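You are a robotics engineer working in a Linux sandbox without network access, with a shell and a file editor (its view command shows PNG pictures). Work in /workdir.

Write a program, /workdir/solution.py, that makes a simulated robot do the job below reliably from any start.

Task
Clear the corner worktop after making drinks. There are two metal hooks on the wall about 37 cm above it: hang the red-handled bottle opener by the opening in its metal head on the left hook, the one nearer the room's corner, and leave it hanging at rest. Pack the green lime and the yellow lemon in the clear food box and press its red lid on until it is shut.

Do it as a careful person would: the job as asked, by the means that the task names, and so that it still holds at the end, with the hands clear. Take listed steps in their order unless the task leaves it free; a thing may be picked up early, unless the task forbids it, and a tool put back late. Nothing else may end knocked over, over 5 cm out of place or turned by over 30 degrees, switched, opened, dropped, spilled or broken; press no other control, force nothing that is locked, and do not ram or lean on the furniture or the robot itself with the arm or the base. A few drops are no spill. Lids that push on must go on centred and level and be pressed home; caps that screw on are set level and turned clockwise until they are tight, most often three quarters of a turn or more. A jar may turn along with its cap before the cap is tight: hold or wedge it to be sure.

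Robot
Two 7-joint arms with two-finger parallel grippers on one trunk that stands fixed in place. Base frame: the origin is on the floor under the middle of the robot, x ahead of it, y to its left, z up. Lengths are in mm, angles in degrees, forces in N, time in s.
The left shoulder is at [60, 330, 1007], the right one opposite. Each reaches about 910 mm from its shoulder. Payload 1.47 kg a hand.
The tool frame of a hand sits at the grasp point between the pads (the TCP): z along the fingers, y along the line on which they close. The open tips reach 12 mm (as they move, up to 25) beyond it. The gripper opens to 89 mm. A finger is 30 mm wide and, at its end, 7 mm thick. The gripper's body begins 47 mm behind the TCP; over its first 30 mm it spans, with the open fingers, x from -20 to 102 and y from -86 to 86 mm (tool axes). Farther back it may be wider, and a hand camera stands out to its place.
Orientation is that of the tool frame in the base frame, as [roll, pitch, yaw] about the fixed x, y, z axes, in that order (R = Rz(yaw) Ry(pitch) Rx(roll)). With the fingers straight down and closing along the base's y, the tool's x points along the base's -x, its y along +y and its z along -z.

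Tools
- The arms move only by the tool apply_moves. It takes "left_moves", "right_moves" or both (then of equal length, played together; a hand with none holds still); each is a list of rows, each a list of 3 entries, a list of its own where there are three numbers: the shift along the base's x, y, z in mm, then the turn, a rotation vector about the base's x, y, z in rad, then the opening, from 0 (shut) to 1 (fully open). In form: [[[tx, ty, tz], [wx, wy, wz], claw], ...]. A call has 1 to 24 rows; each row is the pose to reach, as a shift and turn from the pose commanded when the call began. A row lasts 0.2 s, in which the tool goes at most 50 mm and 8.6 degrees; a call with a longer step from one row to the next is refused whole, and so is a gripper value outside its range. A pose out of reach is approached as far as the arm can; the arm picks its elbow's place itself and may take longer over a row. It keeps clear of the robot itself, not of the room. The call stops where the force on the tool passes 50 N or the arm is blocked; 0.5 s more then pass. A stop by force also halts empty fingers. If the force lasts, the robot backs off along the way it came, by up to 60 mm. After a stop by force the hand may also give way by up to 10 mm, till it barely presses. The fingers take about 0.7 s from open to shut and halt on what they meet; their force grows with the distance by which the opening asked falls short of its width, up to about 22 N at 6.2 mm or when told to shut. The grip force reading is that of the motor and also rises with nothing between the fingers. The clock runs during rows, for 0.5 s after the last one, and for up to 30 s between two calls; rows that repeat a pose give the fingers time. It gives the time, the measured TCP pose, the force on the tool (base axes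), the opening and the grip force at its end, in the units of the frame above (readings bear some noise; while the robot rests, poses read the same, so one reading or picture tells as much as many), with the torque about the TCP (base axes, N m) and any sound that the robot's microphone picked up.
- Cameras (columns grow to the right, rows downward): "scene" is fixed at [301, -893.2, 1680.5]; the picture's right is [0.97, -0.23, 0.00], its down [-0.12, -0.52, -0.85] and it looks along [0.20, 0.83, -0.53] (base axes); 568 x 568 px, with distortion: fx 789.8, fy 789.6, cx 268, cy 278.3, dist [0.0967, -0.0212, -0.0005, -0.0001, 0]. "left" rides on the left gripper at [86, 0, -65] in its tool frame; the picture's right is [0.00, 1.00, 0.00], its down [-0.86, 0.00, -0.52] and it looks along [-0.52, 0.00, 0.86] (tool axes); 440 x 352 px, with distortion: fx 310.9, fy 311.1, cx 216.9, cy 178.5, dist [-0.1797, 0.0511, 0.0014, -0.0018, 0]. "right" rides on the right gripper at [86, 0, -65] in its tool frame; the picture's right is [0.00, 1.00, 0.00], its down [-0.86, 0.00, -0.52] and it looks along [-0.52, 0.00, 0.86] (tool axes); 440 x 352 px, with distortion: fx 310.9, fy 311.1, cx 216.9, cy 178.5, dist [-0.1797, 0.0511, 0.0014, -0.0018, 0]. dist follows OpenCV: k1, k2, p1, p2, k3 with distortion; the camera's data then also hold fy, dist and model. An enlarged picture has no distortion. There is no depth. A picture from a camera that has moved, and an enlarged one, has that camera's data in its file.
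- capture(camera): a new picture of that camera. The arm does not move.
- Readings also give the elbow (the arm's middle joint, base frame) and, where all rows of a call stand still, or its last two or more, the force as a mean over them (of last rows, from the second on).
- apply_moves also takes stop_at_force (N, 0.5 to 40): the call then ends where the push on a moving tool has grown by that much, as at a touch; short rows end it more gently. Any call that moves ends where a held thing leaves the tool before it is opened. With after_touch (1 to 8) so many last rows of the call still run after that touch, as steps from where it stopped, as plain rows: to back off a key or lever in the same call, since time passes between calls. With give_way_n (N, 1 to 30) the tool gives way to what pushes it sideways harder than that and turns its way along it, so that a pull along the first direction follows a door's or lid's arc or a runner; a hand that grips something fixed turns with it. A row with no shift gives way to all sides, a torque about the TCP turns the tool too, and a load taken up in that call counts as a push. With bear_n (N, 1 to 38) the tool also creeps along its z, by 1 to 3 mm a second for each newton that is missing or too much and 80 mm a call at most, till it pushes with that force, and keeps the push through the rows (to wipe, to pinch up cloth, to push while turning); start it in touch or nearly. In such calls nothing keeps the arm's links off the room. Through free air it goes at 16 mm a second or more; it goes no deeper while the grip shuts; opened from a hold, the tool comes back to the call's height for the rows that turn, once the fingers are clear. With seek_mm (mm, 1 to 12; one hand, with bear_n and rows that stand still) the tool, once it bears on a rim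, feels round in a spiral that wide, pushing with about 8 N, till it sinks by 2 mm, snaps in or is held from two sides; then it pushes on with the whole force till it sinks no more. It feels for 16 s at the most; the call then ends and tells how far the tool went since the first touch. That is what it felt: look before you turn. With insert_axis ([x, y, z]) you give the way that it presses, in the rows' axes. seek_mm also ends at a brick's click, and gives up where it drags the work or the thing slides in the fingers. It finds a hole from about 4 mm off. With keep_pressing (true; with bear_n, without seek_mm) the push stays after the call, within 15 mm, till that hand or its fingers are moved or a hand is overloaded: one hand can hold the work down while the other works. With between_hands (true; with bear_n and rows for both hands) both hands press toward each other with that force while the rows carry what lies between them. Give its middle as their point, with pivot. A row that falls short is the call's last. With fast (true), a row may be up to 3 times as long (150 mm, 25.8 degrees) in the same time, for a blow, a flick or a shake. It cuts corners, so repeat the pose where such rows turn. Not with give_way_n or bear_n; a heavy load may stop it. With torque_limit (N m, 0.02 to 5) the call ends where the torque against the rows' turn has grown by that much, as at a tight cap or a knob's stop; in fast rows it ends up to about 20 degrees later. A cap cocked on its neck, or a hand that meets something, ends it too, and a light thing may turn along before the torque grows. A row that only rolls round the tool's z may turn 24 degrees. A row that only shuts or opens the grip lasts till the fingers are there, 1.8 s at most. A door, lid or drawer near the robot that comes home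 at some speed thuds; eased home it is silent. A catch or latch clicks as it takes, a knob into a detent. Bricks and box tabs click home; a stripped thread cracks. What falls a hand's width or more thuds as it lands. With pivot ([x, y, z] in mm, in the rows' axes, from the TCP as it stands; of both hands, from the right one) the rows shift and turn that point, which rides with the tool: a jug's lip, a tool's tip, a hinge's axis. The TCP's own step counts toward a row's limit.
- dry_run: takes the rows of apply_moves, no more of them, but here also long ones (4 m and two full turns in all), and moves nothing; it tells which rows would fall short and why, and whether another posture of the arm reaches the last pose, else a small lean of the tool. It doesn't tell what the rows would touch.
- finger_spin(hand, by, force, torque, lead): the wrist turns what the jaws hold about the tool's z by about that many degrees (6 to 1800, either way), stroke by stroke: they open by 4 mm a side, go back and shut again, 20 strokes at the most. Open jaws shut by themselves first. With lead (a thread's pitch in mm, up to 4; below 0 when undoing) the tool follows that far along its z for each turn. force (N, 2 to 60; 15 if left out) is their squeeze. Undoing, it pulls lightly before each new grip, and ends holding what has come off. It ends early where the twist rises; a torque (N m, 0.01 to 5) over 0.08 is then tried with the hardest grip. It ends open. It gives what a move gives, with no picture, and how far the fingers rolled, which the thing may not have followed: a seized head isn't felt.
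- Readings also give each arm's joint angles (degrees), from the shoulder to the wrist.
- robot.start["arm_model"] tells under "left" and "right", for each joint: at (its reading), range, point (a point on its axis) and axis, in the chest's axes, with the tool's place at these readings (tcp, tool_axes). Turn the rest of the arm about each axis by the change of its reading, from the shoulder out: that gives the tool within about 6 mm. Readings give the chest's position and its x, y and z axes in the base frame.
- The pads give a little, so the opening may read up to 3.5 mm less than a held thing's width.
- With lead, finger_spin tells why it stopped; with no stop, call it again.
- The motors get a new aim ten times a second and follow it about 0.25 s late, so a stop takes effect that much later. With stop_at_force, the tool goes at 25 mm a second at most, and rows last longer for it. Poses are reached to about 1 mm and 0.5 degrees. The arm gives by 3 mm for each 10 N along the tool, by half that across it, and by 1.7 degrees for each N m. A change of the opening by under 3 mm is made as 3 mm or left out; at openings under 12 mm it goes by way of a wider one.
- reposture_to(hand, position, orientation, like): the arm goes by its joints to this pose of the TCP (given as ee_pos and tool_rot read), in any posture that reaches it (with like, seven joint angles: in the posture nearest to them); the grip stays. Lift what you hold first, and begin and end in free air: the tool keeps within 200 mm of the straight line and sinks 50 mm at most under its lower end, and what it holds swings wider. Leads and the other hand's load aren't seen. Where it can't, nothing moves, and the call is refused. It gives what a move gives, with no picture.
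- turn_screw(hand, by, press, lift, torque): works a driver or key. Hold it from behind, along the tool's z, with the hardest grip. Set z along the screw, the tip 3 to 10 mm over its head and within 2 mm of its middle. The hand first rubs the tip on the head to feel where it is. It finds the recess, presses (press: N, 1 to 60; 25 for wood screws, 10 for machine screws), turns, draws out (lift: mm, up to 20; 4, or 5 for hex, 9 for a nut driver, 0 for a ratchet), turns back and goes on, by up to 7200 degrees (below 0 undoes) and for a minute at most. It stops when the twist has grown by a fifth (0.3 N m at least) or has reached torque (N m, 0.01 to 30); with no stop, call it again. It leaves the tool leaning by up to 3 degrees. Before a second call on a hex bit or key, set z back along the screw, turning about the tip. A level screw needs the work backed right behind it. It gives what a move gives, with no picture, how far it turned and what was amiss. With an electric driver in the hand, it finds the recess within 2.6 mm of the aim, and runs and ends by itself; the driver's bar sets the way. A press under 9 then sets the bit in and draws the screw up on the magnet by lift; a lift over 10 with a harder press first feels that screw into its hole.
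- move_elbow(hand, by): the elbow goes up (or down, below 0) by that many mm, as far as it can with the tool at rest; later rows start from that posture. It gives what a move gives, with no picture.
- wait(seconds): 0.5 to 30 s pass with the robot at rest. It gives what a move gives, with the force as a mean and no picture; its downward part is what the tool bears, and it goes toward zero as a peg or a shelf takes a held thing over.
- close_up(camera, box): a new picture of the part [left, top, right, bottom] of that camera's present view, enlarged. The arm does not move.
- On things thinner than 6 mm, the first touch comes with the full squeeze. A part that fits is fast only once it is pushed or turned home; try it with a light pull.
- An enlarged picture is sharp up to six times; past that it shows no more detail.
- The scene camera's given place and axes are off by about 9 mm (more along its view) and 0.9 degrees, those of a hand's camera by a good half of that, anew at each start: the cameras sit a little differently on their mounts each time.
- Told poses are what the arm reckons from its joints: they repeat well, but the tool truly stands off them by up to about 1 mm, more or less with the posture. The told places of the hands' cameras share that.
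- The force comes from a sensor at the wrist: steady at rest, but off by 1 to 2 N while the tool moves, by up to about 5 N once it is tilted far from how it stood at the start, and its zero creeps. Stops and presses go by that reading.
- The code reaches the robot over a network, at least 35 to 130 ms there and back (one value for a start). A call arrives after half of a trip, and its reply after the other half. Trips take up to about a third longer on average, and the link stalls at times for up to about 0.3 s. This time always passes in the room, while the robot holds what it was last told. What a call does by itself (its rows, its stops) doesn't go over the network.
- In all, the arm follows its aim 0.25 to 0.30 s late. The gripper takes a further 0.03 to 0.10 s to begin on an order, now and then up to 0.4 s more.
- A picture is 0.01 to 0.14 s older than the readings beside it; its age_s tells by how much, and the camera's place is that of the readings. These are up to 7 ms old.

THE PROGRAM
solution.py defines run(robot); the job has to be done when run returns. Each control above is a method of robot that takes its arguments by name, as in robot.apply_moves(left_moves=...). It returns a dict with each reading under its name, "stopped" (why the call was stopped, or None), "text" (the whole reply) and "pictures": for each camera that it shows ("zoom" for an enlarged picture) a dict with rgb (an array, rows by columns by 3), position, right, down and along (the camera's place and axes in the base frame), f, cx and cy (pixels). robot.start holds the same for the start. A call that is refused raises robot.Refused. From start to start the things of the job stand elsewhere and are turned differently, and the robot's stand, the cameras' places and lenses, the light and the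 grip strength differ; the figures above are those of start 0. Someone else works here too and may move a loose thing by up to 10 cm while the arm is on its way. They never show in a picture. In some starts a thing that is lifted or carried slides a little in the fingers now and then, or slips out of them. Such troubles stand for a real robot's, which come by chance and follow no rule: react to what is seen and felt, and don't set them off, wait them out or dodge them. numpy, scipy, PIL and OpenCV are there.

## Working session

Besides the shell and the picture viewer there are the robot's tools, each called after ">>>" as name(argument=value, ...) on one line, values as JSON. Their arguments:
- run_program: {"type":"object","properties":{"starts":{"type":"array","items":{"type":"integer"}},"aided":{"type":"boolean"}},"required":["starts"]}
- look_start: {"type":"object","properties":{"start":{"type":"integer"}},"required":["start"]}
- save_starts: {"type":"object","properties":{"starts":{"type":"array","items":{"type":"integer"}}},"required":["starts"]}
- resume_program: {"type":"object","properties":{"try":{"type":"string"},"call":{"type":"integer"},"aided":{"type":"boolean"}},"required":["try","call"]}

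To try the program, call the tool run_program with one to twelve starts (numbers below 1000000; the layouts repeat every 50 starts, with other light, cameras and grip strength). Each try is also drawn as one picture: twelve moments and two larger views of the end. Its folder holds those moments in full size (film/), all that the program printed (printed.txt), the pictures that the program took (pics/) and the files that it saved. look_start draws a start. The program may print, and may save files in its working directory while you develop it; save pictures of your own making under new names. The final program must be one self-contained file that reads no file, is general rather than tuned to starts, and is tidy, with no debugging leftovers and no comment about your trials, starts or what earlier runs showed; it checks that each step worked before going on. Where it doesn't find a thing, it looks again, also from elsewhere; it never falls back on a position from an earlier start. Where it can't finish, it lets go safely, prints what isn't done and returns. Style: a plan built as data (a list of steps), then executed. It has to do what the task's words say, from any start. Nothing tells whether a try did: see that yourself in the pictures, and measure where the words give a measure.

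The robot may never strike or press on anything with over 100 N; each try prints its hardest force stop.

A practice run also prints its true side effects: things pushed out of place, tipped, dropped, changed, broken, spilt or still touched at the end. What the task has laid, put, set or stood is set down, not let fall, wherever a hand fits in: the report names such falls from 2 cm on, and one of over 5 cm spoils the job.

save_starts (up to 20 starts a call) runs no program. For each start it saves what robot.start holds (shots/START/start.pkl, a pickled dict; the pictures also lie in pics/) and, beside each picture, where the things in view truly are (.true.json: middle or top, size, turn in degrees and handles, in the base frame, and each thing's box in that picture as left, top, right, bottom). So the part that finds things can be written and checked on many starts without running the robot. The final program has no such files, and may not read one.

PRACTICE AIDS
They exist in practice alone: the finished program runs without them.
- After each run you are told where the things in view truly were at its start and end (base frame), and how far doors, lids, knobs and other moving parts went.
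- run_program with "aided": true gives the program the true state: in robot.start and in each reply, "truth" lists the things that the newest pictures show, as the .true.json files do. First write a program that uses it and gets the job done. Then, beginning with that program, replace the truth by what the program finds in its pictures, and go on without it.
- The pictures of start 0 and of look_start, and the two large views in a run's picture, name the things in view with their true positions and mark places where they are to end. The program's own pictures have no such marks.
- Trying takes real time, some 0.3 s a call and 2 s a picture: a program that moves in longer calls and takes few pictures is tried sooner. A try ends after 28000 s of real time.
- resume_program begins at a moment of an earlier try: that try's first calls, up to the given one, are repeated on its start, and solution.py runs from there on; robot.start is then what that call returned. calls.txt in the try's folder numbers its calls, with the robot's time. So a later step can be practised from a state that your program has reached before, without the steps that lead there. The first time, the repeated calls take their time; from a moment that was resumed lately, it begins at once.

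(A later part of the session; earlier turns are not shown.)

```bash
cd /workdir; wc -l src/*; cat tmp/build.sh; ls runs | tail -12
```

```text
  129 src/00_head.py
  145 src/10_arm.py
   36 src/20_room.py
  159 src/30_plan.py
  167 src/40_drive.py
  194 src/50_vision.py
  141 src/55_shapes.py
  184 src/60_find.py
  161 src/65_cell.py
  251 src/70_handle.py
  427 src/80_steps.py
 1994 total
#!/bin/bash
# build.sh [extra files]: the program, with development wrappers if named
cd /workdir; cat src/*.py "$@" > solution.py; python -c "import ast;ast.parse(open('solution.py').read())"
032_start5
033_start13
033_start39
033_start5
033_start7
034_start14
034_start16
034_start3
034_start36
034_start39
034_start5
035_start3
```

```bash
cd /workdir; cat src/80_steps*
```

```text
# ---------------------------------------------------------------- getting one's bearings

def find_corner(cell):
    if cell.room:
        for arm in cell.arms.values():
            arm.glide(Pose(arm.pose.p, turn(0.3 * Z) @ arm.pose.R))
            arm.rest = arm.q
            cell.overviews.append(cell.look(arm))
    found = find_room(cell.overviews)
    cell.room = found.pose
    if found.support < 0.15:
        raise Setback("the corner of the worktop is not to be made out")


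def ready_arm(side, cell):
    """Measure where the arm's camera sits, look the corner over with it and choose a place for the arm to rest."""
    arm, room = cell.arms[side], cell.room
    arm.grip(FULL_OPENING)
    y = {"left": -200, "right": -420}[side] + cell.rng.uniform(-60, 60)
    arm.move(views(room.outer([0, y, 240]), [room.R @ [1, s, -0.2] for s in (0, 0.4)], (280, 380, 480))
             + views(room.outer([y / 2 - 130, 0, 240]), [room.R @ [s, 1, -0.2] for s in (0.4, 1)], (280, 380)))
    found = measure_mount(cell.look(arm))
    arm.mount = found.pose if found.support > SURE else CAMERA_MOUNT
    if found.support <= SURE:
        raise Setback(f"the {side} fingers are not to be made out")
    slants = [room.R @ [x, y, -1] for x, y in ((0.5, 0.5), (0.6, 0), (1, 0.5), (1, 0))]
    arm.move(views(room.outer([-200, -200, 0]), slants, (480, 560)))
    cell.overviews.append(cell.look(arm))
    cell.room = fit_room([picture for picture in cell.overviews if picture.arm in cell.ready], room, 25).pose
    outward = 1 if side == "left" else -1
    arm.move([(0, [Pose(np.array([x, outward * y, 1300.0]), axes(-Z, -X))]) for x, y in ((250, 350), (200, 280))])
    arm.rest = arm.q


def find_things(cell):
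    if not cell.ready:
        raise Setback("neither arm is ready")
    for thing, picture in product(THINGS, cell.overviews):
        if thing not in cell.poses:
            cell.spot(picture, thing, 0.7)


# ---------------------------------------------------------------- the bottle opener

RING_BAR = 67.0         # where, along the opener, its head bears on the hook
HANGING = Pose(np.array([-20.0, 0, -114]), axes(-X, Z))
# The head's way onto the hook, from the middle of the plate: into the wall, up, and the opener's lean in degrees.
THREADING = [(-150, 15, 80), (-55, 5, 55), (-22, -5, 55), (-22, -40, 55), (-21, -41, 32), (-21, -41, 8), (-20, -56, 8)]


def find_left_hook(cell):
    room = cell.room

    def look_at(target, slants, distance):
        ways = views(target, [room.R @ [1, y, z] for y, z in product(slants, (0, -0.3))], [distance])
        return cell.look_from(lambda arm: ways, target)

    middle = room.outer([0, cell.rng.uniform(-380, -320), 410])
    plates = find_hooks(look_at(middle, (0, -0.3, 0.3), 430), room)
    if len(plates) < 2:
        raise Setback("the two hooks are not to be seen")
    pictures = [look_at(plates[0].p, slants, 200) for slants in ((-0.5, -0.2), (0.3, 0.6))]
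    found = fit(pictures, PLATE.parts, plates[0], ON_WALL, 10, PLATE.roughness)
    if found.merit < SURE:
        raise Setback("the left hook is not to be made out")
    cell.hook = Pose(found.pose.p, room.R)
    cell.room = room @ Pose((room.inner(found.pose.p)[0] - BACK_WALL) * X)


def hanging_ways(cell, in_hand):
    if in_hand.R[0, 0] < 0:
        return []
    ways = []
    for swing in (0, -0.25, 0.25):
        poses = [cell.hook @ level([x, 0, z], swing) @ Pose(np.zeros(3), about(1, np.radians(lean)) @ HANGING.R)
                 @ Pose(-RING_BAR * X) @ in_hand.inverse() for x, z, lean in THREADING]
        if cell.clearances(np.array([moved(pose, hand_balls(45)) for pose in poses]), THINGS)[0] > 5:
            ways.append((4 * abs(swing), poses + approach(poses[-1])[1::-1]))
    return ways


def thread(arm, way):
    """Pass the opener's head over the hook and lower it. Tells whether the hook bears it; if not, backs out."""
    way_out = []
    try:
        for before, pose in zip(way, way[1:-1]):
            way_out.insert(0, before)
            if arm.feel(pose, 3, 5) > 3:
                return False
        way_out.insert(0, way[-2])
        if arm.feel(way[-1], 1.5, 1) < 1.5:
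            return False
        way_out = []
        return True
    finally:
        arm.retreat(way_out)


def hang_opener(cell):
    arm = pick_up(cell, OPENER, partial(hanging_ways, cell))
    for _ in range(3):
        arm.move(hanging_ways(cell, arm.in_hand))
        cell.look(arm)
        if thread(arm, arm.move(hanging_ways(cell, arm.in_hand))[:len(THREADING)]):
            let_go(cell, arm, 24)
            return back_away(arm)
    raise Setback("the opener does not get onto the hook")


def opener_hangs(cell):
    if OPENER in cell.poses and cell.poses[OPENER].p[2] < WORKTOP_HEIGHT + 2 * CLUTTER_HEIGHT:
        return False
    pose = cell.poses[OPENER] = cell.hook @ HANGING
    ways = views(pose.p, [cell.room.R @ [1, y, -0.3] for y in (0, -0.4, 0.4)], [260])
    picture = cell.look_from(lambda arm: ways, pose.p)
    for count in range(20):
        found = fit([picture], OPENER.parts[:1], pose, (8, 15, 5, 0, 0.05, 0.2), 20, OPENER.roughness)
        if found.merit < SURE or found.pose.gap(cell.poses[OPENER])[0] > 25:
            break
        if count and found.pose.gap(pose)[0] < 1:
            return True
        pose, picture = found.pose, cell.look(picture.arm)
    cell.lose(OPENER, cell.missing.get(OPENER, pose))
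    return False


# ---------------------------------------------------------------- the fruit

RELEASE_GAP = 6.0
# How high over the box's floor each fruit is let go: lower down, the fingers have no room to open.
RELEASE_HEIGHT = {LIME: 3.0, LEMON: 10.0}


def placings(cell, fruit, in_hand, width, height):
    """Tool poses that hold a fruit that high over the box's floor, the best for each turn of the hand: (cost, pose)."""
    box = cell.poses[BOX]
    others = [moved(box.inverse() @ cell.poses[other], other.balls) for other in FRUIT
              if other is not fruit and other in cell.poses and cell.in_box(cell.poses[other].p)]
    fingers = hand_balls(width + RELEASE_GAP)[len(PALM_BALLS):]
    places = np.mgrid[-45:46:1.5, -3:3.1:1.5, :1].reshape(3, -1).T
    middle = (BOX_FLOOR - BOX.half[2] + fruit.half[2]) * Z
    found = []
    for yaw in np.radians([90 * k + a for k in range(4) for a in (0, 10, 37, 41, 45, 49, 53, 80)]):
        R = about(2, yaw) @ FINGERS_DOWN
        tool = Pose(middle + height * Z - R @ in_hand.p, R)
        balls = np.vstack([moved(level(middle, (tool @ in_hand).yaw), fruit.balls), moved(tool, fingers)])
        points = balls[:, :3] + places[:, None]
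        distance = np.minimum.reduce([tub_distance(points)] + [ball_distance(other, points) + 1 for other in others])
        room = (distance - balls[:, 3]).min(axis=1)
        cost = 0.25 * np.maximum(3 - room, 0) ** 2
        if fruit is LIME and not others:
            cost += 0.4 * np.maximum(33 - np.abs(places[:, 0]), 0) + 4 * (abs(np.cos(yaw)) > 0.3)
        else:
            cost += 0.05 * np.maximum(np.abs(places[:, 0]) - 22, 0)
        for end in (-1, 1):
            k = np.where(end * places[:, 0] >= 0, cost - 0.001 * room, np.inf).argmin()
            if room[k] > -2.5:
                found.append((cost[k], box @ tool.shifted(places[k])))
    return found


def packing_ways(cell, fruit, in_hand, width=None, height=None):
    """Ways from a pose with a view of the box, over it and down into it."""
    if fruit is LEMON and abs(in_hand.R[0, 0]) < 0.8:
        return []
    ways = []
    for cost, tool in placings(cell, fruit, in_hand, width or fruit.width - 2.5, height or RELEASE_HEIGHT[fruit]):
        ahead = tool.inner(cell.poses[BOX].p)[0]
        lookout = tool.shifted((LIFT + 15) * Z + (ahead - 65) * tool.R[:, 0])
        ways.append((cost - ahead / 100, [lookout, tool.shifted((LIFT - 10) * Z), tool]))
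    return sorted(ways, key=lambda way: way[0])[:24]


def box_stays(cell, arm, least=SURE):
    """Look at the box and what is in it. Tells whether it is about where it was; if it is not seen, looks again."""
    before = cell.poses[BOX]
    packed = {fruit: before.inverse() @ cell.poses[fruit] for fruit in FRUIT
              if fruit in cell.poses and cell.in_box(cell.poses[fruit].p)}
    picture = cell.look(arm)
    if not cell.spot(picture, BOX, least):
        arm.move([(rise / -100, [arm.pose.shifted(rise * Z)]) for rise in (140, 90, 40)])
        picture = cell.look(arm)
        if not cell.spot(picture, BOX):
            cell.lose(BOX, before)
            raise Setback("the food box is not to be seen")
        before = None
    for fruit, pose in packed.items():
        cell.poses[fruit] = cell.poses[BOX] @ pose
        cell.spot(picture, fruit, 0.7)
    return before is not None and np.all(np.less(cell.poses[BOX].gap(before), (12, 0.12)))


def lower_into_box(cell, arm, height):
    """Lower a fruit into the box and let go. Tells whether that was done; if not, it is held over the box again."""
    fruit = arm.held
    way = arm.move(packing_ways(cell, fruit, arm.in_hand, arm.width, height))
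    for stage, least in ((1, SURE), (2, 0.45)):
        if not box_stays(cell, arm, least):
            return False
        ways = packing_ways(cell, fruit, arm.in_hand, arm.width, height) or [(0, way)]
        way = min(ways, key=lambda other: other[0] + np.dot(other[1][-1].gap(way[-1]), (0.05, 3)))[1]
        arm.move([(0, way[1:])])
    try:
        if arm.feel(way[-1], 2.5) > 7:
            return False
        if not let_go(cell, arm, RELEASE_GAP):
            arm.grip(0)
            arm.held = fruit
            del cell.poses[fruit]
        return not arm.held
    finally:
        arm.retreat([way[1]])


def fetch_box(cell, things):
    """See that the box stands where an arm can bring each of the things to it."""
    def choices(thing):
        onward = partial(covering_ways, cell) if thing is LID else partial(packing_ways, cell, thing)
        return [(hold.in_hand, onward(hold.in_hand)) for hold in holds(thing) if hold.cost == 0]

    def in_reach(thing):
        return any(Space(arm, thing.width, moved(in_hand, thing.balls)).best_way(ways, arm.q)[1]
                   for in_hand, ways in choices(thing) for arm in cell.ready)

    for _ in range(5):
        cell.find(BOX)
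        if not any(ways for _, ways in choices(things[0])):
            raise Setback(f"the food box has no room for the {things[0].name}")
        if all(map(in_reach, things)):
            return
        before = cell.poses[BOX]
        if drag(cell, BOX, handy_pull(cell, BOX)):
            cell.box_home = cell.box_home or before
    raise Setback("the food box stays out of reach")


def pack(fruit, cell):
    fetch_box(cell, (fruit, LID))
    arm = pick_up(cell, fruit, partial(packing_ways, cell, fruit))
    if not any(lower_into_box(cell, arm, RELEASE_HEIGHT[fruit] + more) for more in (0, 0, 3, 6, 12)):
        raise Setback(f"the {fruit.name} does not get down into the box")
    cell.poses[fruit] = cell.laid(fruit, cell.poses[fruit])


def is_packed(fruit, cell):
    """Whether the fruit lies in the box, and if it is the first, leaves room for the second."""
    cell.find(BOX)
    picture = cell.look_down(cell.poses[BOX].p, (240, 290))
    cell.survey(picture, fruit)
    for thing in (BOX, fruit):
        if not cell.spot(picture, thing):
            cell.lose(thing, cell.poses.get(thing) or cell.missing[thing])
            cell.find(thing)
    if not cell.in_box(cell.poses[fruit].p):
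        return False
    if LEMON in cell.poses and cell.in_box(cell.poses[LEMON].p):
        return True
    upright = min(holds(LEMON), key=lambda hold: hold.cost)
    return any(cost < 2 for cost, _ in packing_ways(cell, LEMON, upright.in_hand))


# ---------------------------------------------------------------- the lid

SEATED = 31.0           # the lid's middle above the box's, when it lies on but is not yet shut
RECESS = 4.4            # the floor of the lid's recess above its middle
LID_HINGE = np.array([0, -47.0, -3])    # where the lid's held side meets the box's rim
# The lid's way onto the box: how far beyond its place, how high, and how many degrees its free side is raised.
# From a view of the box it comes down beside it and slides in: its tabs and its held side square the box up.
COVERING = [(92, 80, 0), (-58, 45, 8), (-58, 2.5, 8), (3, 2.5, 8), (2.3, 2.5, 0), (2.3, -OVERSHOOT, 0)]


def covering_ways(cell, in_hand):
    in_hand = in_hand @ level(np.zeros(3), np.pi * (in_hand.inverse().p[1] > 0))
    return [(0, [cell.poses[BOX] @ level(SEATED * Z, yaw) @ Pose(LID_HINGE + [0, y, z], turn(np.radians(raised) * X))
                 @ Pose(-LID_HINGE) @ in_hand.inverse() for y, z, raised in COVERING]) for yaw in (0, np.pi)]


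def slide_lid_on(cell, arm):
    """Lay the lid on the box and let go. Tells whether that was done; if not, it is held over the box again."""
    arm.move(covering_ways(cell, arm.in_hand))
    if not box_stays(cell, arm, 0.5):
        return False
    way = min((poses for _, poses in covering_ways(cell, arm.in_hand)), key=lambda poses: poses[0].gap(arm.pose)[1])
    arm.glide(way[1])
    try:
        if any(arm.feel(pose, 5, 4) > 4 for pose in way[2:-1]) or abs(arm.feel(way[-1], 2, 2) - OVERSHOOT) > 3:
            return False
        cell.look(arm)
        if (arm.pose @ arm.in_hand).R[2, 2] < np.cos(0.05):
            return False
        let_go(cell, arm, 12)
        return True
    finally:
        arm.retreat([arm.pose.shifted(LIFT * Z)])


def put_lid_on(cell):
    fetch_box(cell, (LID,))
    arm = pick_up(cell, LID, partial(covering_ways, cell))
    if not any(slide_lid_on(cell, arm) for _ in range(4)):
        raise Setback("the lid does not settle on the box")


def lid_lies_on(cell):
    if BOX in cell.poses:
        seated = cell.poses[BOX] @ Pose(SEATED * Z)
        picture = cell.look_down(seated.p, (220, 280))
        found = best_fit([picture], LID, either_way(LID, seated), (12, 12, 2, 0.05, 0.05, 0.15), 20)
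        off = seated.inner(found.pose.p)
        if found.merit > SURE and np.all(np.abs(off) < (8, 12, 5)) and found.pose.R[2, 2] > np.cos(0.06):
            cell.poses[LID], cell.poses[BOX] = found.pose, cell.laid(BOX, found.pose)
            return True
    if LID in cell.poses and not lies_flat(LID, cell.poses[LID]):
        cell.lose(LID, cell.poses[LID])
    return False


def press_lid(cell):
    """Press the lid's middle with the shut fingers, harder each time, till it snaps and stays shut."""
    top = cell.poses[BOX].outer((SEATED + RECESS) * Z)
    tools = [Pose(top, about(2, yaw) @ FINGERS_DOWN).backed(tip_reach(0)) for yaw in np.arange(8) * np.pi / 4]
    ways = [(0, [tool.backed(50), tool.backed(-OVERSHOOT)]) for tool in tools]
    arm = handiest_arm(cell, ways)
    arm.grip(0)
    above, deepest = arm.move(ways)
    if not stays(cell, arm, LID, 8):
        raise Setback("the food box has been moved")
    try:
        for forces in ((20, 30, 38), (38,), (38,), (38,)):
            if abs(arm.feel(deepest, 2, 2) - OVERSHOOT) > 4:
                raise Setback("the lid does not lie level on the box")
            for force in forces:
                if not cell.shut:
                    arm.rows([arm.pose] * 12, bear_n=force)
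            arm.glide(deepest.backed(25), 3)
            arm.call("wait", seconds=2)
            if cell.shut:
                return
        raise Setback("the lid does not stay shut")
    finally:
        arm.retreat([above.backed(30)])


def put_box_back(cell):
    """If the box had to be drawn nearer, slide it back by its lid."""
    while cell.box_home:
        if not lid_lies_on(cell):
            cell.find(LID)
            cell.poses[BOX] = cell.laid(BOX, cell.poses[LID])
        before = cell.poses[BOX]
        gap = (cell.box_home.p - before.p) * [1, 1, 0]
        if np.linalg.norm(gap) < 30:
            return
        pull = unit(gap) * min(np.linalg.norm(gap) - 10, LONGEST_PULL)
        if drag(cell, LID, pull):
            cell.poses[BOX] = before.shifted(pull)
def withdraw_hands(cell):
    for arm in sorted(cell.arms.values(), key=lambda arm: arm.resting):
        arm.withdraw()


# ---------------------------------------------------------------- the plan

@dataclass
class Step:
    name: str
    act: Callable
    check: Callable = None      # a look at the result, where the act does not check it itself
    needs: str = None           # the step that must have worked before
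    may_undo: bool = False      # whether a failure calls that earlier step into doubt


PLAN = [
    Step("find the corner", find_corner),
    Step("ready the right arm", partial(ready_arm, "right"), needs="find the corner"),
    Step("ready the left arm", partial(ready_arm, "left"), needs="find the corner"),
    Step("look the worktop over", find_things, needs="find the corner"),
    Step("find the left hook", find_left_hook, needs="look the worktop over"),
    Step("hang the bottle opener", hang_opener, opener_hangs, "find the left hook"),
    Step("pack the lime", partial(pack, LIME), partial(is_packed, LIME), "look the worktop over"),
    Step("pack the lemon", partial(pack, LEMON), partial(is_packed, LEMON), "pack the lime", True),
    Step("put the lid on", put_lid_on, lid_lies_on, "pack the lemon"),
    Step("press the lid shut", press_lid, needs="put the lid on", may_undo=True),
    Step("put the food box back", put_box_back, needs="press the lid shut"),
    Step("withdraw the hands", withdraw_hands, needs="find the corner"),
]
ATTEMPTS = 6


def tried(action, *arguments):
    """Do something, and say what stood in the way if it did not work. Tells whether it worked."""
    try:
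        return action(*arguments) is not False
    except Exception as setback:
        print(f"Setback: {setback}.")
        return False


def attempt(cell, action):
    """Try an action, and set down what a hand still holds afterward."""
    worked = tried(action, cell)
    for arm in cell.arms.values():
        if arm.held:
            tried(set_down, cell, arm)
    return worked


def carry_out(cell, step):
    earlier = next((other for other in PLAN if other.name == step.needs), None)
    for _ in range(ATTEMPTS):
        worked = attempt(cell, step.act)
        if attempt(cell, step.check) if step.check else worked:
            return True
        if step.may_undo and not attempt(cell, earlier.check) and not carry_out(cell, earlier):
            break
    return False


def run(robot):
    cell, done = Cell(robot), {None}
    for step in PLAN:
        if step.needs in done and carry_out(cell, step):
            done.add(step.name)
        else:
            print(f"Not done: {step.name}.")
```

```bash
cd /workdir; cat src/65_cell.py src/70_handle.py
```

```text
# ---------------------------------------------------------------- what the robot knows

SURE = 0.55             # the merit of a fit that is believed
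BOX_FLOOR = 4.0
# How far each thing may have shifted and turned in the hand, along and about its own axes.
HELD = {OPENER: (6, 1, 3, 0.15, 0.12, 0.05), LID: (5, 1, 1.5, 0.05, 0.1, 0.02),
        LIME: (3, 1.5, 3, 0, 0.1, 0.2), LEMON: (3, 1, 3, 0, 0.1, 0.1)}
LOOKOUTS = [(-270, -200), (-270, -520), (-400, -350), (-130, -130), (-130, -450), (-430, -130), (-400, -700)]


def views(target, directions, distances):
    """Ways to poses from which the camera sees a target in the part of its picture that the fingers leave free."""
    aim = (CAMERA_MOUNT @ Pose(np.zeros(3), turn(0.12 * X))).inverse()
    ways = []
    for direction, distance, roll in product(unit(directions), distances, np.arange(12) * np.pi / 6):
        camera = Pose(target - distance * direction, axes(direction, np.cross(direction, Z + 0.01 * X)) @ about(2, roll))
        ways.append(((distance - distances[0]) / 200, [camera @ aim]))
    return ways


def lies_flat(thing, pose):
    return abs(pose.p[2] - WORKTOP_HEIGHT - thing.half[2]) < 6 and pose.R[2, 2] > 0.995


class Cell:
    """The robot, and what it has found out about its surroundings."""

    def __init__(self, robot):
        self.robot, self.readings = robot, dict(robot.start)
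        self.rng = np.random.default_rng(0)
        self.arms = {side: Arm(self, side) for side in SIDES}
        self.overviews = [Picture(robot.start["pictures"][side], self.arms[side]) for side in SIDES]
        self.room = None
        self.hook = None        # the middle of the hook's plate, with the room's axes
        self.poses = {}         # where each thing was last seen
        self.missing = {}       # where things were last that have to be searched for
        self.tries = Counter()  # how often each hold has been tried
        self.box_home = None    # where the box stood before it was dragged
        self.shut = False       # whether the lid has snapped shut and not popped open since

    @property
    def ready(self):
        """The arms whose cameras have been measured."""
        return [arm for arm in self.arms.values() if arm.mount is not CAMERA_MOUNT]

    def call(self, name, **arguments):
        reply = getattr(self.robot, name)(**arguments)
        self.readings.update(reply)
        heard = reply.get("heard") or ""
        if "snap" in heard or "pop" in heard:
            self.shut = heard.rfind("snap") > heard.rfind("pop")
        return reply

    def lose(self, thing, pose):
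        self.poses.pop(thing, None)
        self.missing[thing] = pose

    def in_box(self, point):
        return BOX in self.poses and bool((np.abs(self.poses[BOX].inner(point)) < (70, 35, 25)).all())

    def laid(self, thing, pose):
        """The pose in which a thing lies flat at this place."""
        floor = WORKTOP_HEIGHT + BOX_FLOOR * (thing not in (BOX, LID) and self.in_box(pose.p))
        return thing.lying(level([*pose.p[:2], floor + thing.half[2]], pose.yaw))

    def clearances(self, balls, ignore=()):
        """The room between balls and the walls, and between them and the loose things."""
        points, radii = balls[..., :3], balls[..., 3]
        walls = furniture_distance(self.room.inner(points) + 6 * Z) - radii
        loose = [thing.distance(pose.inner(points)) - radii for thing, pose in self.poses.items() if thing not in ignore]
        return walls.min(), np.min(loose, initial=FAR)

    def look(self, arm):
        """Take a picture, and measure in it how the load sits in the hand."""
        arm.call("wait", seconds=0.5)
        picture = Picture(self.call("capture", camera=arm.side)["pictures"][arm.side], arm)
        if thing := arm.held:
            found = max((fit([picture], thing.parts, arm.pose @ arm.in_hand, HELD[thing], reach, thing.roughness)
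                         for reach in (4, 9, 16)), key=lambda f: f.support)
            if found.support > 0.4:
                arm.in_hand = arm.pose.inverse() @ found.pose
            elif thing not in FRUIT:
                raise Setback(f"the {thing.name} does not sit in the hand as it should")
            picture.hide(thing.parts, arm.pose @ arm.in_hand)
        return picture

    def spot(self, picture, thing, least=SURE):
        """Look for a thing in a picture and note where it is. Tells whether it was seen."""
        last = self.poses.get(thing)
        if last and not lies_flat(thing, last):
            found = fit([picture], thing.parts, last, np.divide(LOOSE, 4), 8, thing.roughness)
        else:
            guesses = filter(None, [last, search(picture, thing, self.room).pose])
            found = flat_fit([picture], thing, [self.laid(thing, guess) for guess in guesses], 8)
        if found.merit < least:
            return False
        self.poses[thing] = found.pose
        if last and thing not in (OPENER, LID) and found.pose.R[:, 0] @ last.R[:, 0] < 0:
            self.poses[thing] = found.pose @ level(np.zeros(3), np.pi)
        return True

    def survey(self, picture, but):
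        """Note anew where the things lie that a picture happens to show."""
        for thing, pose in list(self.poses.items()):
            if thing is not but and lies_flat(thing, pose):
                self.spot(picture, thing, 0.75)

    def look_from(self, ways_for, target):
        """Take a picture with the arm that is at work or else the nearer one, whichever gets to one of its ways."""
        arms = sorted(self.ready, key=lambda arm: (arm.resting, np.linalg.norm(arm.kin.shoulder - target)))
        for arm in arms:
            try:
                arm.move(ways_for(arm))
                if arm.width < 60:
                    arm.grip(70)
                return self.look(arm)
            except Setback:
                if arm is arms[-1]:
                    raise

    def look_down(self, target, distances=(330, 400), unlike=None):
        """Take a picture of a place on the worktop, if need be from another side than an earlier one."""
        def ways_for(arm):
            outward = unit((target - arm.kin.shoulder) * [1, 1, 0])
            slants = [(0.3, 0), (0.7, 0)] + [(0, 0), (0.6, -1.1), (0.6, 1.1)] * bool(unlike)
            directions = [unit(slope * about(2, swing) @ outward - Z) for slope, swing in slants]
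            novel = [d for d in directions if not unlike or d @ unit(target - unlike.camera.p) < 0.91]
            return views(target, novel, distances)

        return self.look_from(ways_for, target)

    def inspect(self, thing, place):
        """Look at a place from two sides, and note the thing if it is there, be it flat or leaning."""
        first = self.look_down(place, (260, 330))
        pictures = [first, self.look_down(place, (260, 330), first)]
        guesses = [self.laid(thing, search(picture, thing, self.room).pose) for picture in pictures]
        found = flat_fit(pictures, thing, guesses, 8)
        if thing is not BOX and found.merit < 0.9:
            aloft = search_aloft(pictures, thing, self.room, self.rng)
            found = aloft if aloft.merit > found.merit + 0.12 else found
        if found.merit > SURE:
            self.poses[thing] = found.pose

    def find(self, thing):
        """Unless it is known where a thing is, look for it: first where it last was, then all over the worktop."""
        targets = [self.room.outer([x, y, 20]) for x, y in LOOKOUTS]
        if thing in self.missing:
            x, y, _ = self.room.inner(self.missing[thing].p)
            targets.insert(0, self.room.outer([min(x, -100), min(y, -100), 20]))
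        while thing not in self.poses:
            if not targets:
                raise Setback(f"the {thing.name} is nowhere to be seen")
            picture = self.look_down(targets.pop(0))
            self.survey(picture, thing)
            found = search(picture, thing, self.room)
            if found.merit > 0.9:
                self.spot(picture, thing)
            elif found.merit > 0.2:
                self.inspect(thing, found.pose.p)


# ---------------------------------------------------------------- picking up and setting down

LIFT = 85.0
OVERSHOOT = 6.0         # how far a move that feels for a touch aims beyond it
LONGEST_PULL = 90.0
HANDY_PLACE = np.array([480.0, 50, WORKTOP_HEIGHT])
# Where on each thing the finger tips bear to draw it nearer.
DRAG_POINT = {BOX: (0, 0, -26), LID: (0, 0, 4), OPENER: (-15, 0, 10), LIME: (0, 0, 23), LEMON: (0, 0, 28)}


@dataclass(eq=False)
class Hold:
    """A way to grip a thing."""
    cost: float
    tool: Pose              # in the thing's frame
    width: float            # how far the fingers must open to get round it
    twist: Pose             # how the shutting fingers turn or shift it

    @property
    def in_hand(self):
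        return self.tool.inverse() @ self.twist


def leaning_holds(thing, point, depth, rolls, pitches, skews):
    """Holds with the finger tips up to depth beyond a point of the thing, but clear of the worktop."""
    point = np.array(point, float)
    for roll, pitch, skew in product(*({*angles, *np.negative(angles)} for angles in (rolls, pitches, skews))):
        slant = np.radians(skew) * (thing is OPENER)
        width = (thing.width + 31 * abs(np.sin(slant))) / np.cos(slant)
        fingers = np.vstack([hand_balls(width + more) for more in (0, 10)])
        for yaw in (skew, skew + 180):
            R = Rotation.from_euler("ZXY", [yaw, roll, pitch], degrees=True).as_matrix() @ FINGERS_DOWN
            tool = Pose(point, R).backed(tip_reach(thing.width) - depth)
            balls = moved(tool, fingers)
            short = max((balls[:, 3] - balls[:, 2]).max() + 1.3 - thing.half[2], 0) / -R[2, 2]
            if short <= max(depth - 3, 0):
                cost = 0.05 * abs(roll) + 0.06 * abs(pitch) + (skew != 0) + 0.03 * abs(skew)
                yield Hold(cost, tool.backed(short), width, level(point, slant) @ Pose(-point))


@cache
def holds(thing):
    if thing is OPENER:
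        return list(leaning_holds(thing, (-15, 0, 0), 9.5, (0, 10, 20), (0, 15, 30, 45), (0, 20, 40)))
    if thing is LID:
        # By the rim. The outer finger has to meet it first: the inner one would tip the lid and ride over the rim.
        rim = [Hold(hold.cost, hold.tool, hold.width + 6, Pose(-3 * side * Y))
               for x, side in product((12, -12), (-1, 1))
               for hold in leaning_holds(thing, (x, 39.5 * side, 5), 0, (0,), (0, 12), (0,))]
        return [hold for hold in rim if hold.in_hand.p[0] < 0]
    return list(leaning_holds(thing, (0, 0, 0), 8, (0, 15, 30), (0, 12, 30, 45), (0, 30, 60) if thing is LIME else (0,)))


def approach(tool):
    """The poses on the way to a grip, and the one to which the thing is lifted."""
    return [tool.backed(50).shifted(65 * Z), tool.backed(50), tool, tool.shifted(LIFT * Z)]


@dataclass
class Grasp:
    arm: Arm
    hold: Hold
    opening: float


def crowding(cell, tool, opening, ignore, more_balls=NO_LOAD):
    """What it costs that the hand comes near to walls and loose things on its way to this pose."""
    balls = [moved(tool.backed(distance), hand_balls(opening)) for distance in (0, 15, 30, 50)]
    walls, loose = cell.clearances(np.vstack(balls + [more_balls]), ignore)
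    return 0.1 * (max(7 - walls, 0) ** 2 + max(5 - loose, 0) ** 2) if walls > 3 and loose > -6 else np.inf


def hold_crowding(cell, thing, hold, opening):
    pose = cell.poses[thing]
    swept = moved(pose.shifted(3 * Z) @ hold.twist, thing.balls) if hold.twist.yaw else NO_LOAD
    return crowding(cell, pose @ hold.tool, opening, [thing], swept)


def choose_grasp(cell, thing, onward):
    """The best grasp from which the thing can go one of the ways that onward gives for its pose in the hand."""
    options = []
    for hold in holds(thing):
        crowd, spare = min((hold_crowding(cell, thing, hold, hold.width + spare) + (22 - spare) / 8, spare)
                           for spare in (22, 15, 10))
        options.append((hold.cost + crowd + cell.tries[hold] / 2, hold, hold.width + spare))
    least, best = np.inf, None
    for cost, hold, opening in sorted(options, key=lambda option: option[0]):
        ways = None
        for arm in cell.ready:
            if cost + 2 * GOOD_POSTURE >= least:
                return best
            reach, posture = Space(arm, opening, NO_LOAD).best_posture(approach(cell.poses[thing] @ hold.tool), arm.q)
            if cost + reach < least:
                ways = onward(hold.in_hand) if ways is None else ways
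                loaded = Space(arm, thing.width, moved(hold.in_hand, thing.balls))
                more, poses, _ = loaded.best_way(ways, posture, least - cost - reach)
                if poses:
                    least, best = cost + reach + more, Grasp(arm, hold, opening)
    return best


def stays(cell, arm, thing, within):
    """Look at a thing and what lies near it. Tells whether it is still within that many mm of where it was."""
    picture, before = cell.look(arm), cell.poses[thing]
    cell.survey(picture, thing)
    if not cell.spot(picture, thing):
        cell.lose(thing, before)
        return False
    distance, angle = cell.poses[thing].gap(before)
    return distance < within and angle < 0.5


def take(cell, thing, grasp):
    """Grip and lift a thing. Tells whether that was done; it is not if the thing has been moved."""
    arm, hold = grasp.arm, grasp.hold
    crowd = hold_crowding(cell, thing, hold, grasp.opening)
    arm.grip(grasp.opening)
    way_out = arm.move([(0, approach(cell.poses[thing] @ hold.tool))])[:1]
    try:
        for within in (15, 8):
            if not stays(cell, arm, thing, within) or hold_crowding(cell, thing, hold, grasp.opening) > crowd + 2:
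                return False
            above, near, tool, lifted = approach(cell.poses[thing] @ hold.tool)
            if not arm.can_follow([near, tool, lifted]):
                return False
            way_out = [near, above]
            if arm.feel(near, 5, 10) > 2.5:
                raise Setback(f"something is in the way above the {thing.name}")
        cell.tries[hold] += 1
        overshoot = 0 if thing is not LID else OVERSHOOT if lies_flat(LID, cell.poses[LID]) else 1.5
        if arm.feel(tool.backed(-overshoot), 1.5 if thing is LID else 4) > overshoot + 4:
            raise Setback(f"the fingers do not get round the {thing.name}")
        arm.grip(0)
        if not 0.75 < arm.width / thing.width < 1.3:
            arm.grip(grasp.opening)
            cell.lose(thing, cell.poses[thing])
            raise Setback(f"the fingers did not catch the {thing.name}")
        arm.held, arm.in_hand = thing, arm.pose.inverse() @ cell.poses.pop(thing) @ hold.twist
        way_out = [arm.pose.shifted(LIFT * Z)]
    finally:
        arm.retreat(way_out)
    cell.look(arm)
    return True


def let_go(cell, arm, spare):
    """Open the hand by that much. Tells whether there was room for that."""
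    cell.poses[arm.held], arm.held = arm.pose @ arm.in_hand, None
    arm.grip(min(arm.width + spare, FULL_OPENING))
    return arm.width > arm.aim - 2


def back_away(arm):
    arm.retreat(approach(arm.pose)[1::-1])


def setting_ways(cell, thing, in_hand):
    """Ways to set a thing down on a free place of the worktop that is easy to reach."""
    ways = []
    for x, y in product(range(-420, -150, 45), range(-640, -130, 45)):
        place = cell.room.outer([x, y, thing.half[2]])
        free = cell.clearances(np.append(place, thing.half[0])[None], [thing])[1]
        if free > 25:
            cost = np.linalg.norm(place - HANDY_PLACE) / 100 + max(60 - free, 0) / 20
            tools = [thing.lying(level(place, yaw)) @ in_hand.inverse() for yaw in np.arange(8) * np.pi / 4]
            ways += [(cost, [tool.shifted(LIFT * Z), tool]) for tool in tools]
    return sorted(ways, key=lambda way: way[0])[:96]


def set_down(cell, arm):
    """Lower the load onto a free place, or where there is no way to one, straight down, and let go on touch."""
    thing = arm.held
    try:
        arm.move(setting_ways(cell, thing, arm.in_hand))
    except Setback:
        if not arm.held:
            raise
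    height = (arm.pose @ arm.in_hand).p[2] - WORKTOP_HEIGHT - thing.half[2]
    arm.feel(arm.pose.shifted(-(height + 2 * OVERSHOOT) * Z), 2)
    let_go(cell, arm, 16)
    back_away(arm)
    cell.poses[thing] = cell.laid(thing, cell.poses[thing])


def handiest_arm(cell, ways):
    """The arm that is best placed to go one of the ways with shut, empty fingers."""
    return min(cell.ready, key=lambda arm: Space(arm, 0, NO_LOAD).best_way(ways, arm.q)[0] + arm.resting)


def handy_pull(cell, thing):
    """A shift that draws a thing toward the robot, or off what it leans on, and past its neighbours."""
    pose = cell.poses[thing]
    gap = cell.room.outer(np.clip(cell.room.inner(HANDY_PLACE), -400, -200)) - pose.p
    if thing is LID and pose.R[2, 2] < 0.95:
        gap = 90 * pose.R[:, 2]
    pull = gap * [1, 1, 0] * min(1, LONGEST_PULL / np.linalg.norm(gap[:2]))

    def bumps(swing):
        swept = np.array([moved(pose.shifted(part * about(2, swing) @ pull), thing.balls) for part in (0.5, 1)])
        return abs(swing) + max(15 - cell.clearances(swept, [thing, *FRUIT] if thing is BOX else [thing])[1], 0) / 10

    return about(2, min((0, -0.4, 0.4, -0.8, 0.8), key=bumps)) @ pull


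def dragging_ways(cell, thing, pull):
    ways = []
    for lean, swing, roll in product((0.15, 0.45, 0.75), np.arange(8) * np.pi / 4, np.arange(4) * np.pi / 2):
        R = about(2, swing) @ about(1, lean) @ about(2, roll) @ FINGERS_DOWN
        balls = moved(Pose(np.zeros(3), R), hand_balls(0))
        lowest = balls[balls[:, 2] < balls[:, 2].min() + 0.1].mean(axis=0)
        tool = Pose(cell.poses[thing].outer(DRAG_POINT[thing]) - lowest[:3] + lowest[3] * Z, R)
        cost = lean + crowding(cell, tool, 0, FRUIT if thing is BOX else [thing])
        ways.append((cost, approach(tool)[:3] + approach(tool.shifted(pull))[2::-1]))
    return ways


def drag(cell, thing, pull):
    """Shift a thing under the tips of the shut fingers. Tells whether that was done; not if it has been moved."""
    ways = dragging_ways(cell, thing, pull)
    arm = handiest_arm(cell, ways)
    arm.grip(0)
    near, start = arm.move(ways)[1:3]
    pose = cell.poses[thing]
    if not stays(cell, arm, thing, 6):
        return False
    try:
        cell.lose(thing, pose)
        arm.feel(near, 3, 10)
        arm.feel(start.backed(-OVERSHOOT), 2)
        arm.rows([arm.pose] * 2 + arm.pose.steps(arm.pose.shifted(pull), 5, 1), bear_n=5)
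        cell.lose(thing, pose.shifted(pull))
    finally:
        back_away(arm)
    return True


def pick_up(cell, thing, onward):
    """Pick a thing up so that it can go its way. If no grasp allows that, move it to a handier place first."""
    for count in range(7):
        cell.find(thing)
        suited = choose_grasp(cell, thing, onward)
        grasp = suited or choose_grasp(cell, thing, partial(setting_ways, cell, thing))
        if grasp is None or count == 4:
            drag(cell, thing, handy_pull(cell, thing))
        elif take(cell, thing, grasp):
            if suited:
                return grasp.arm
            set_down(cell, grasp.arm)
    raise Setback(f"the {thing.name} could not be picked up")
```

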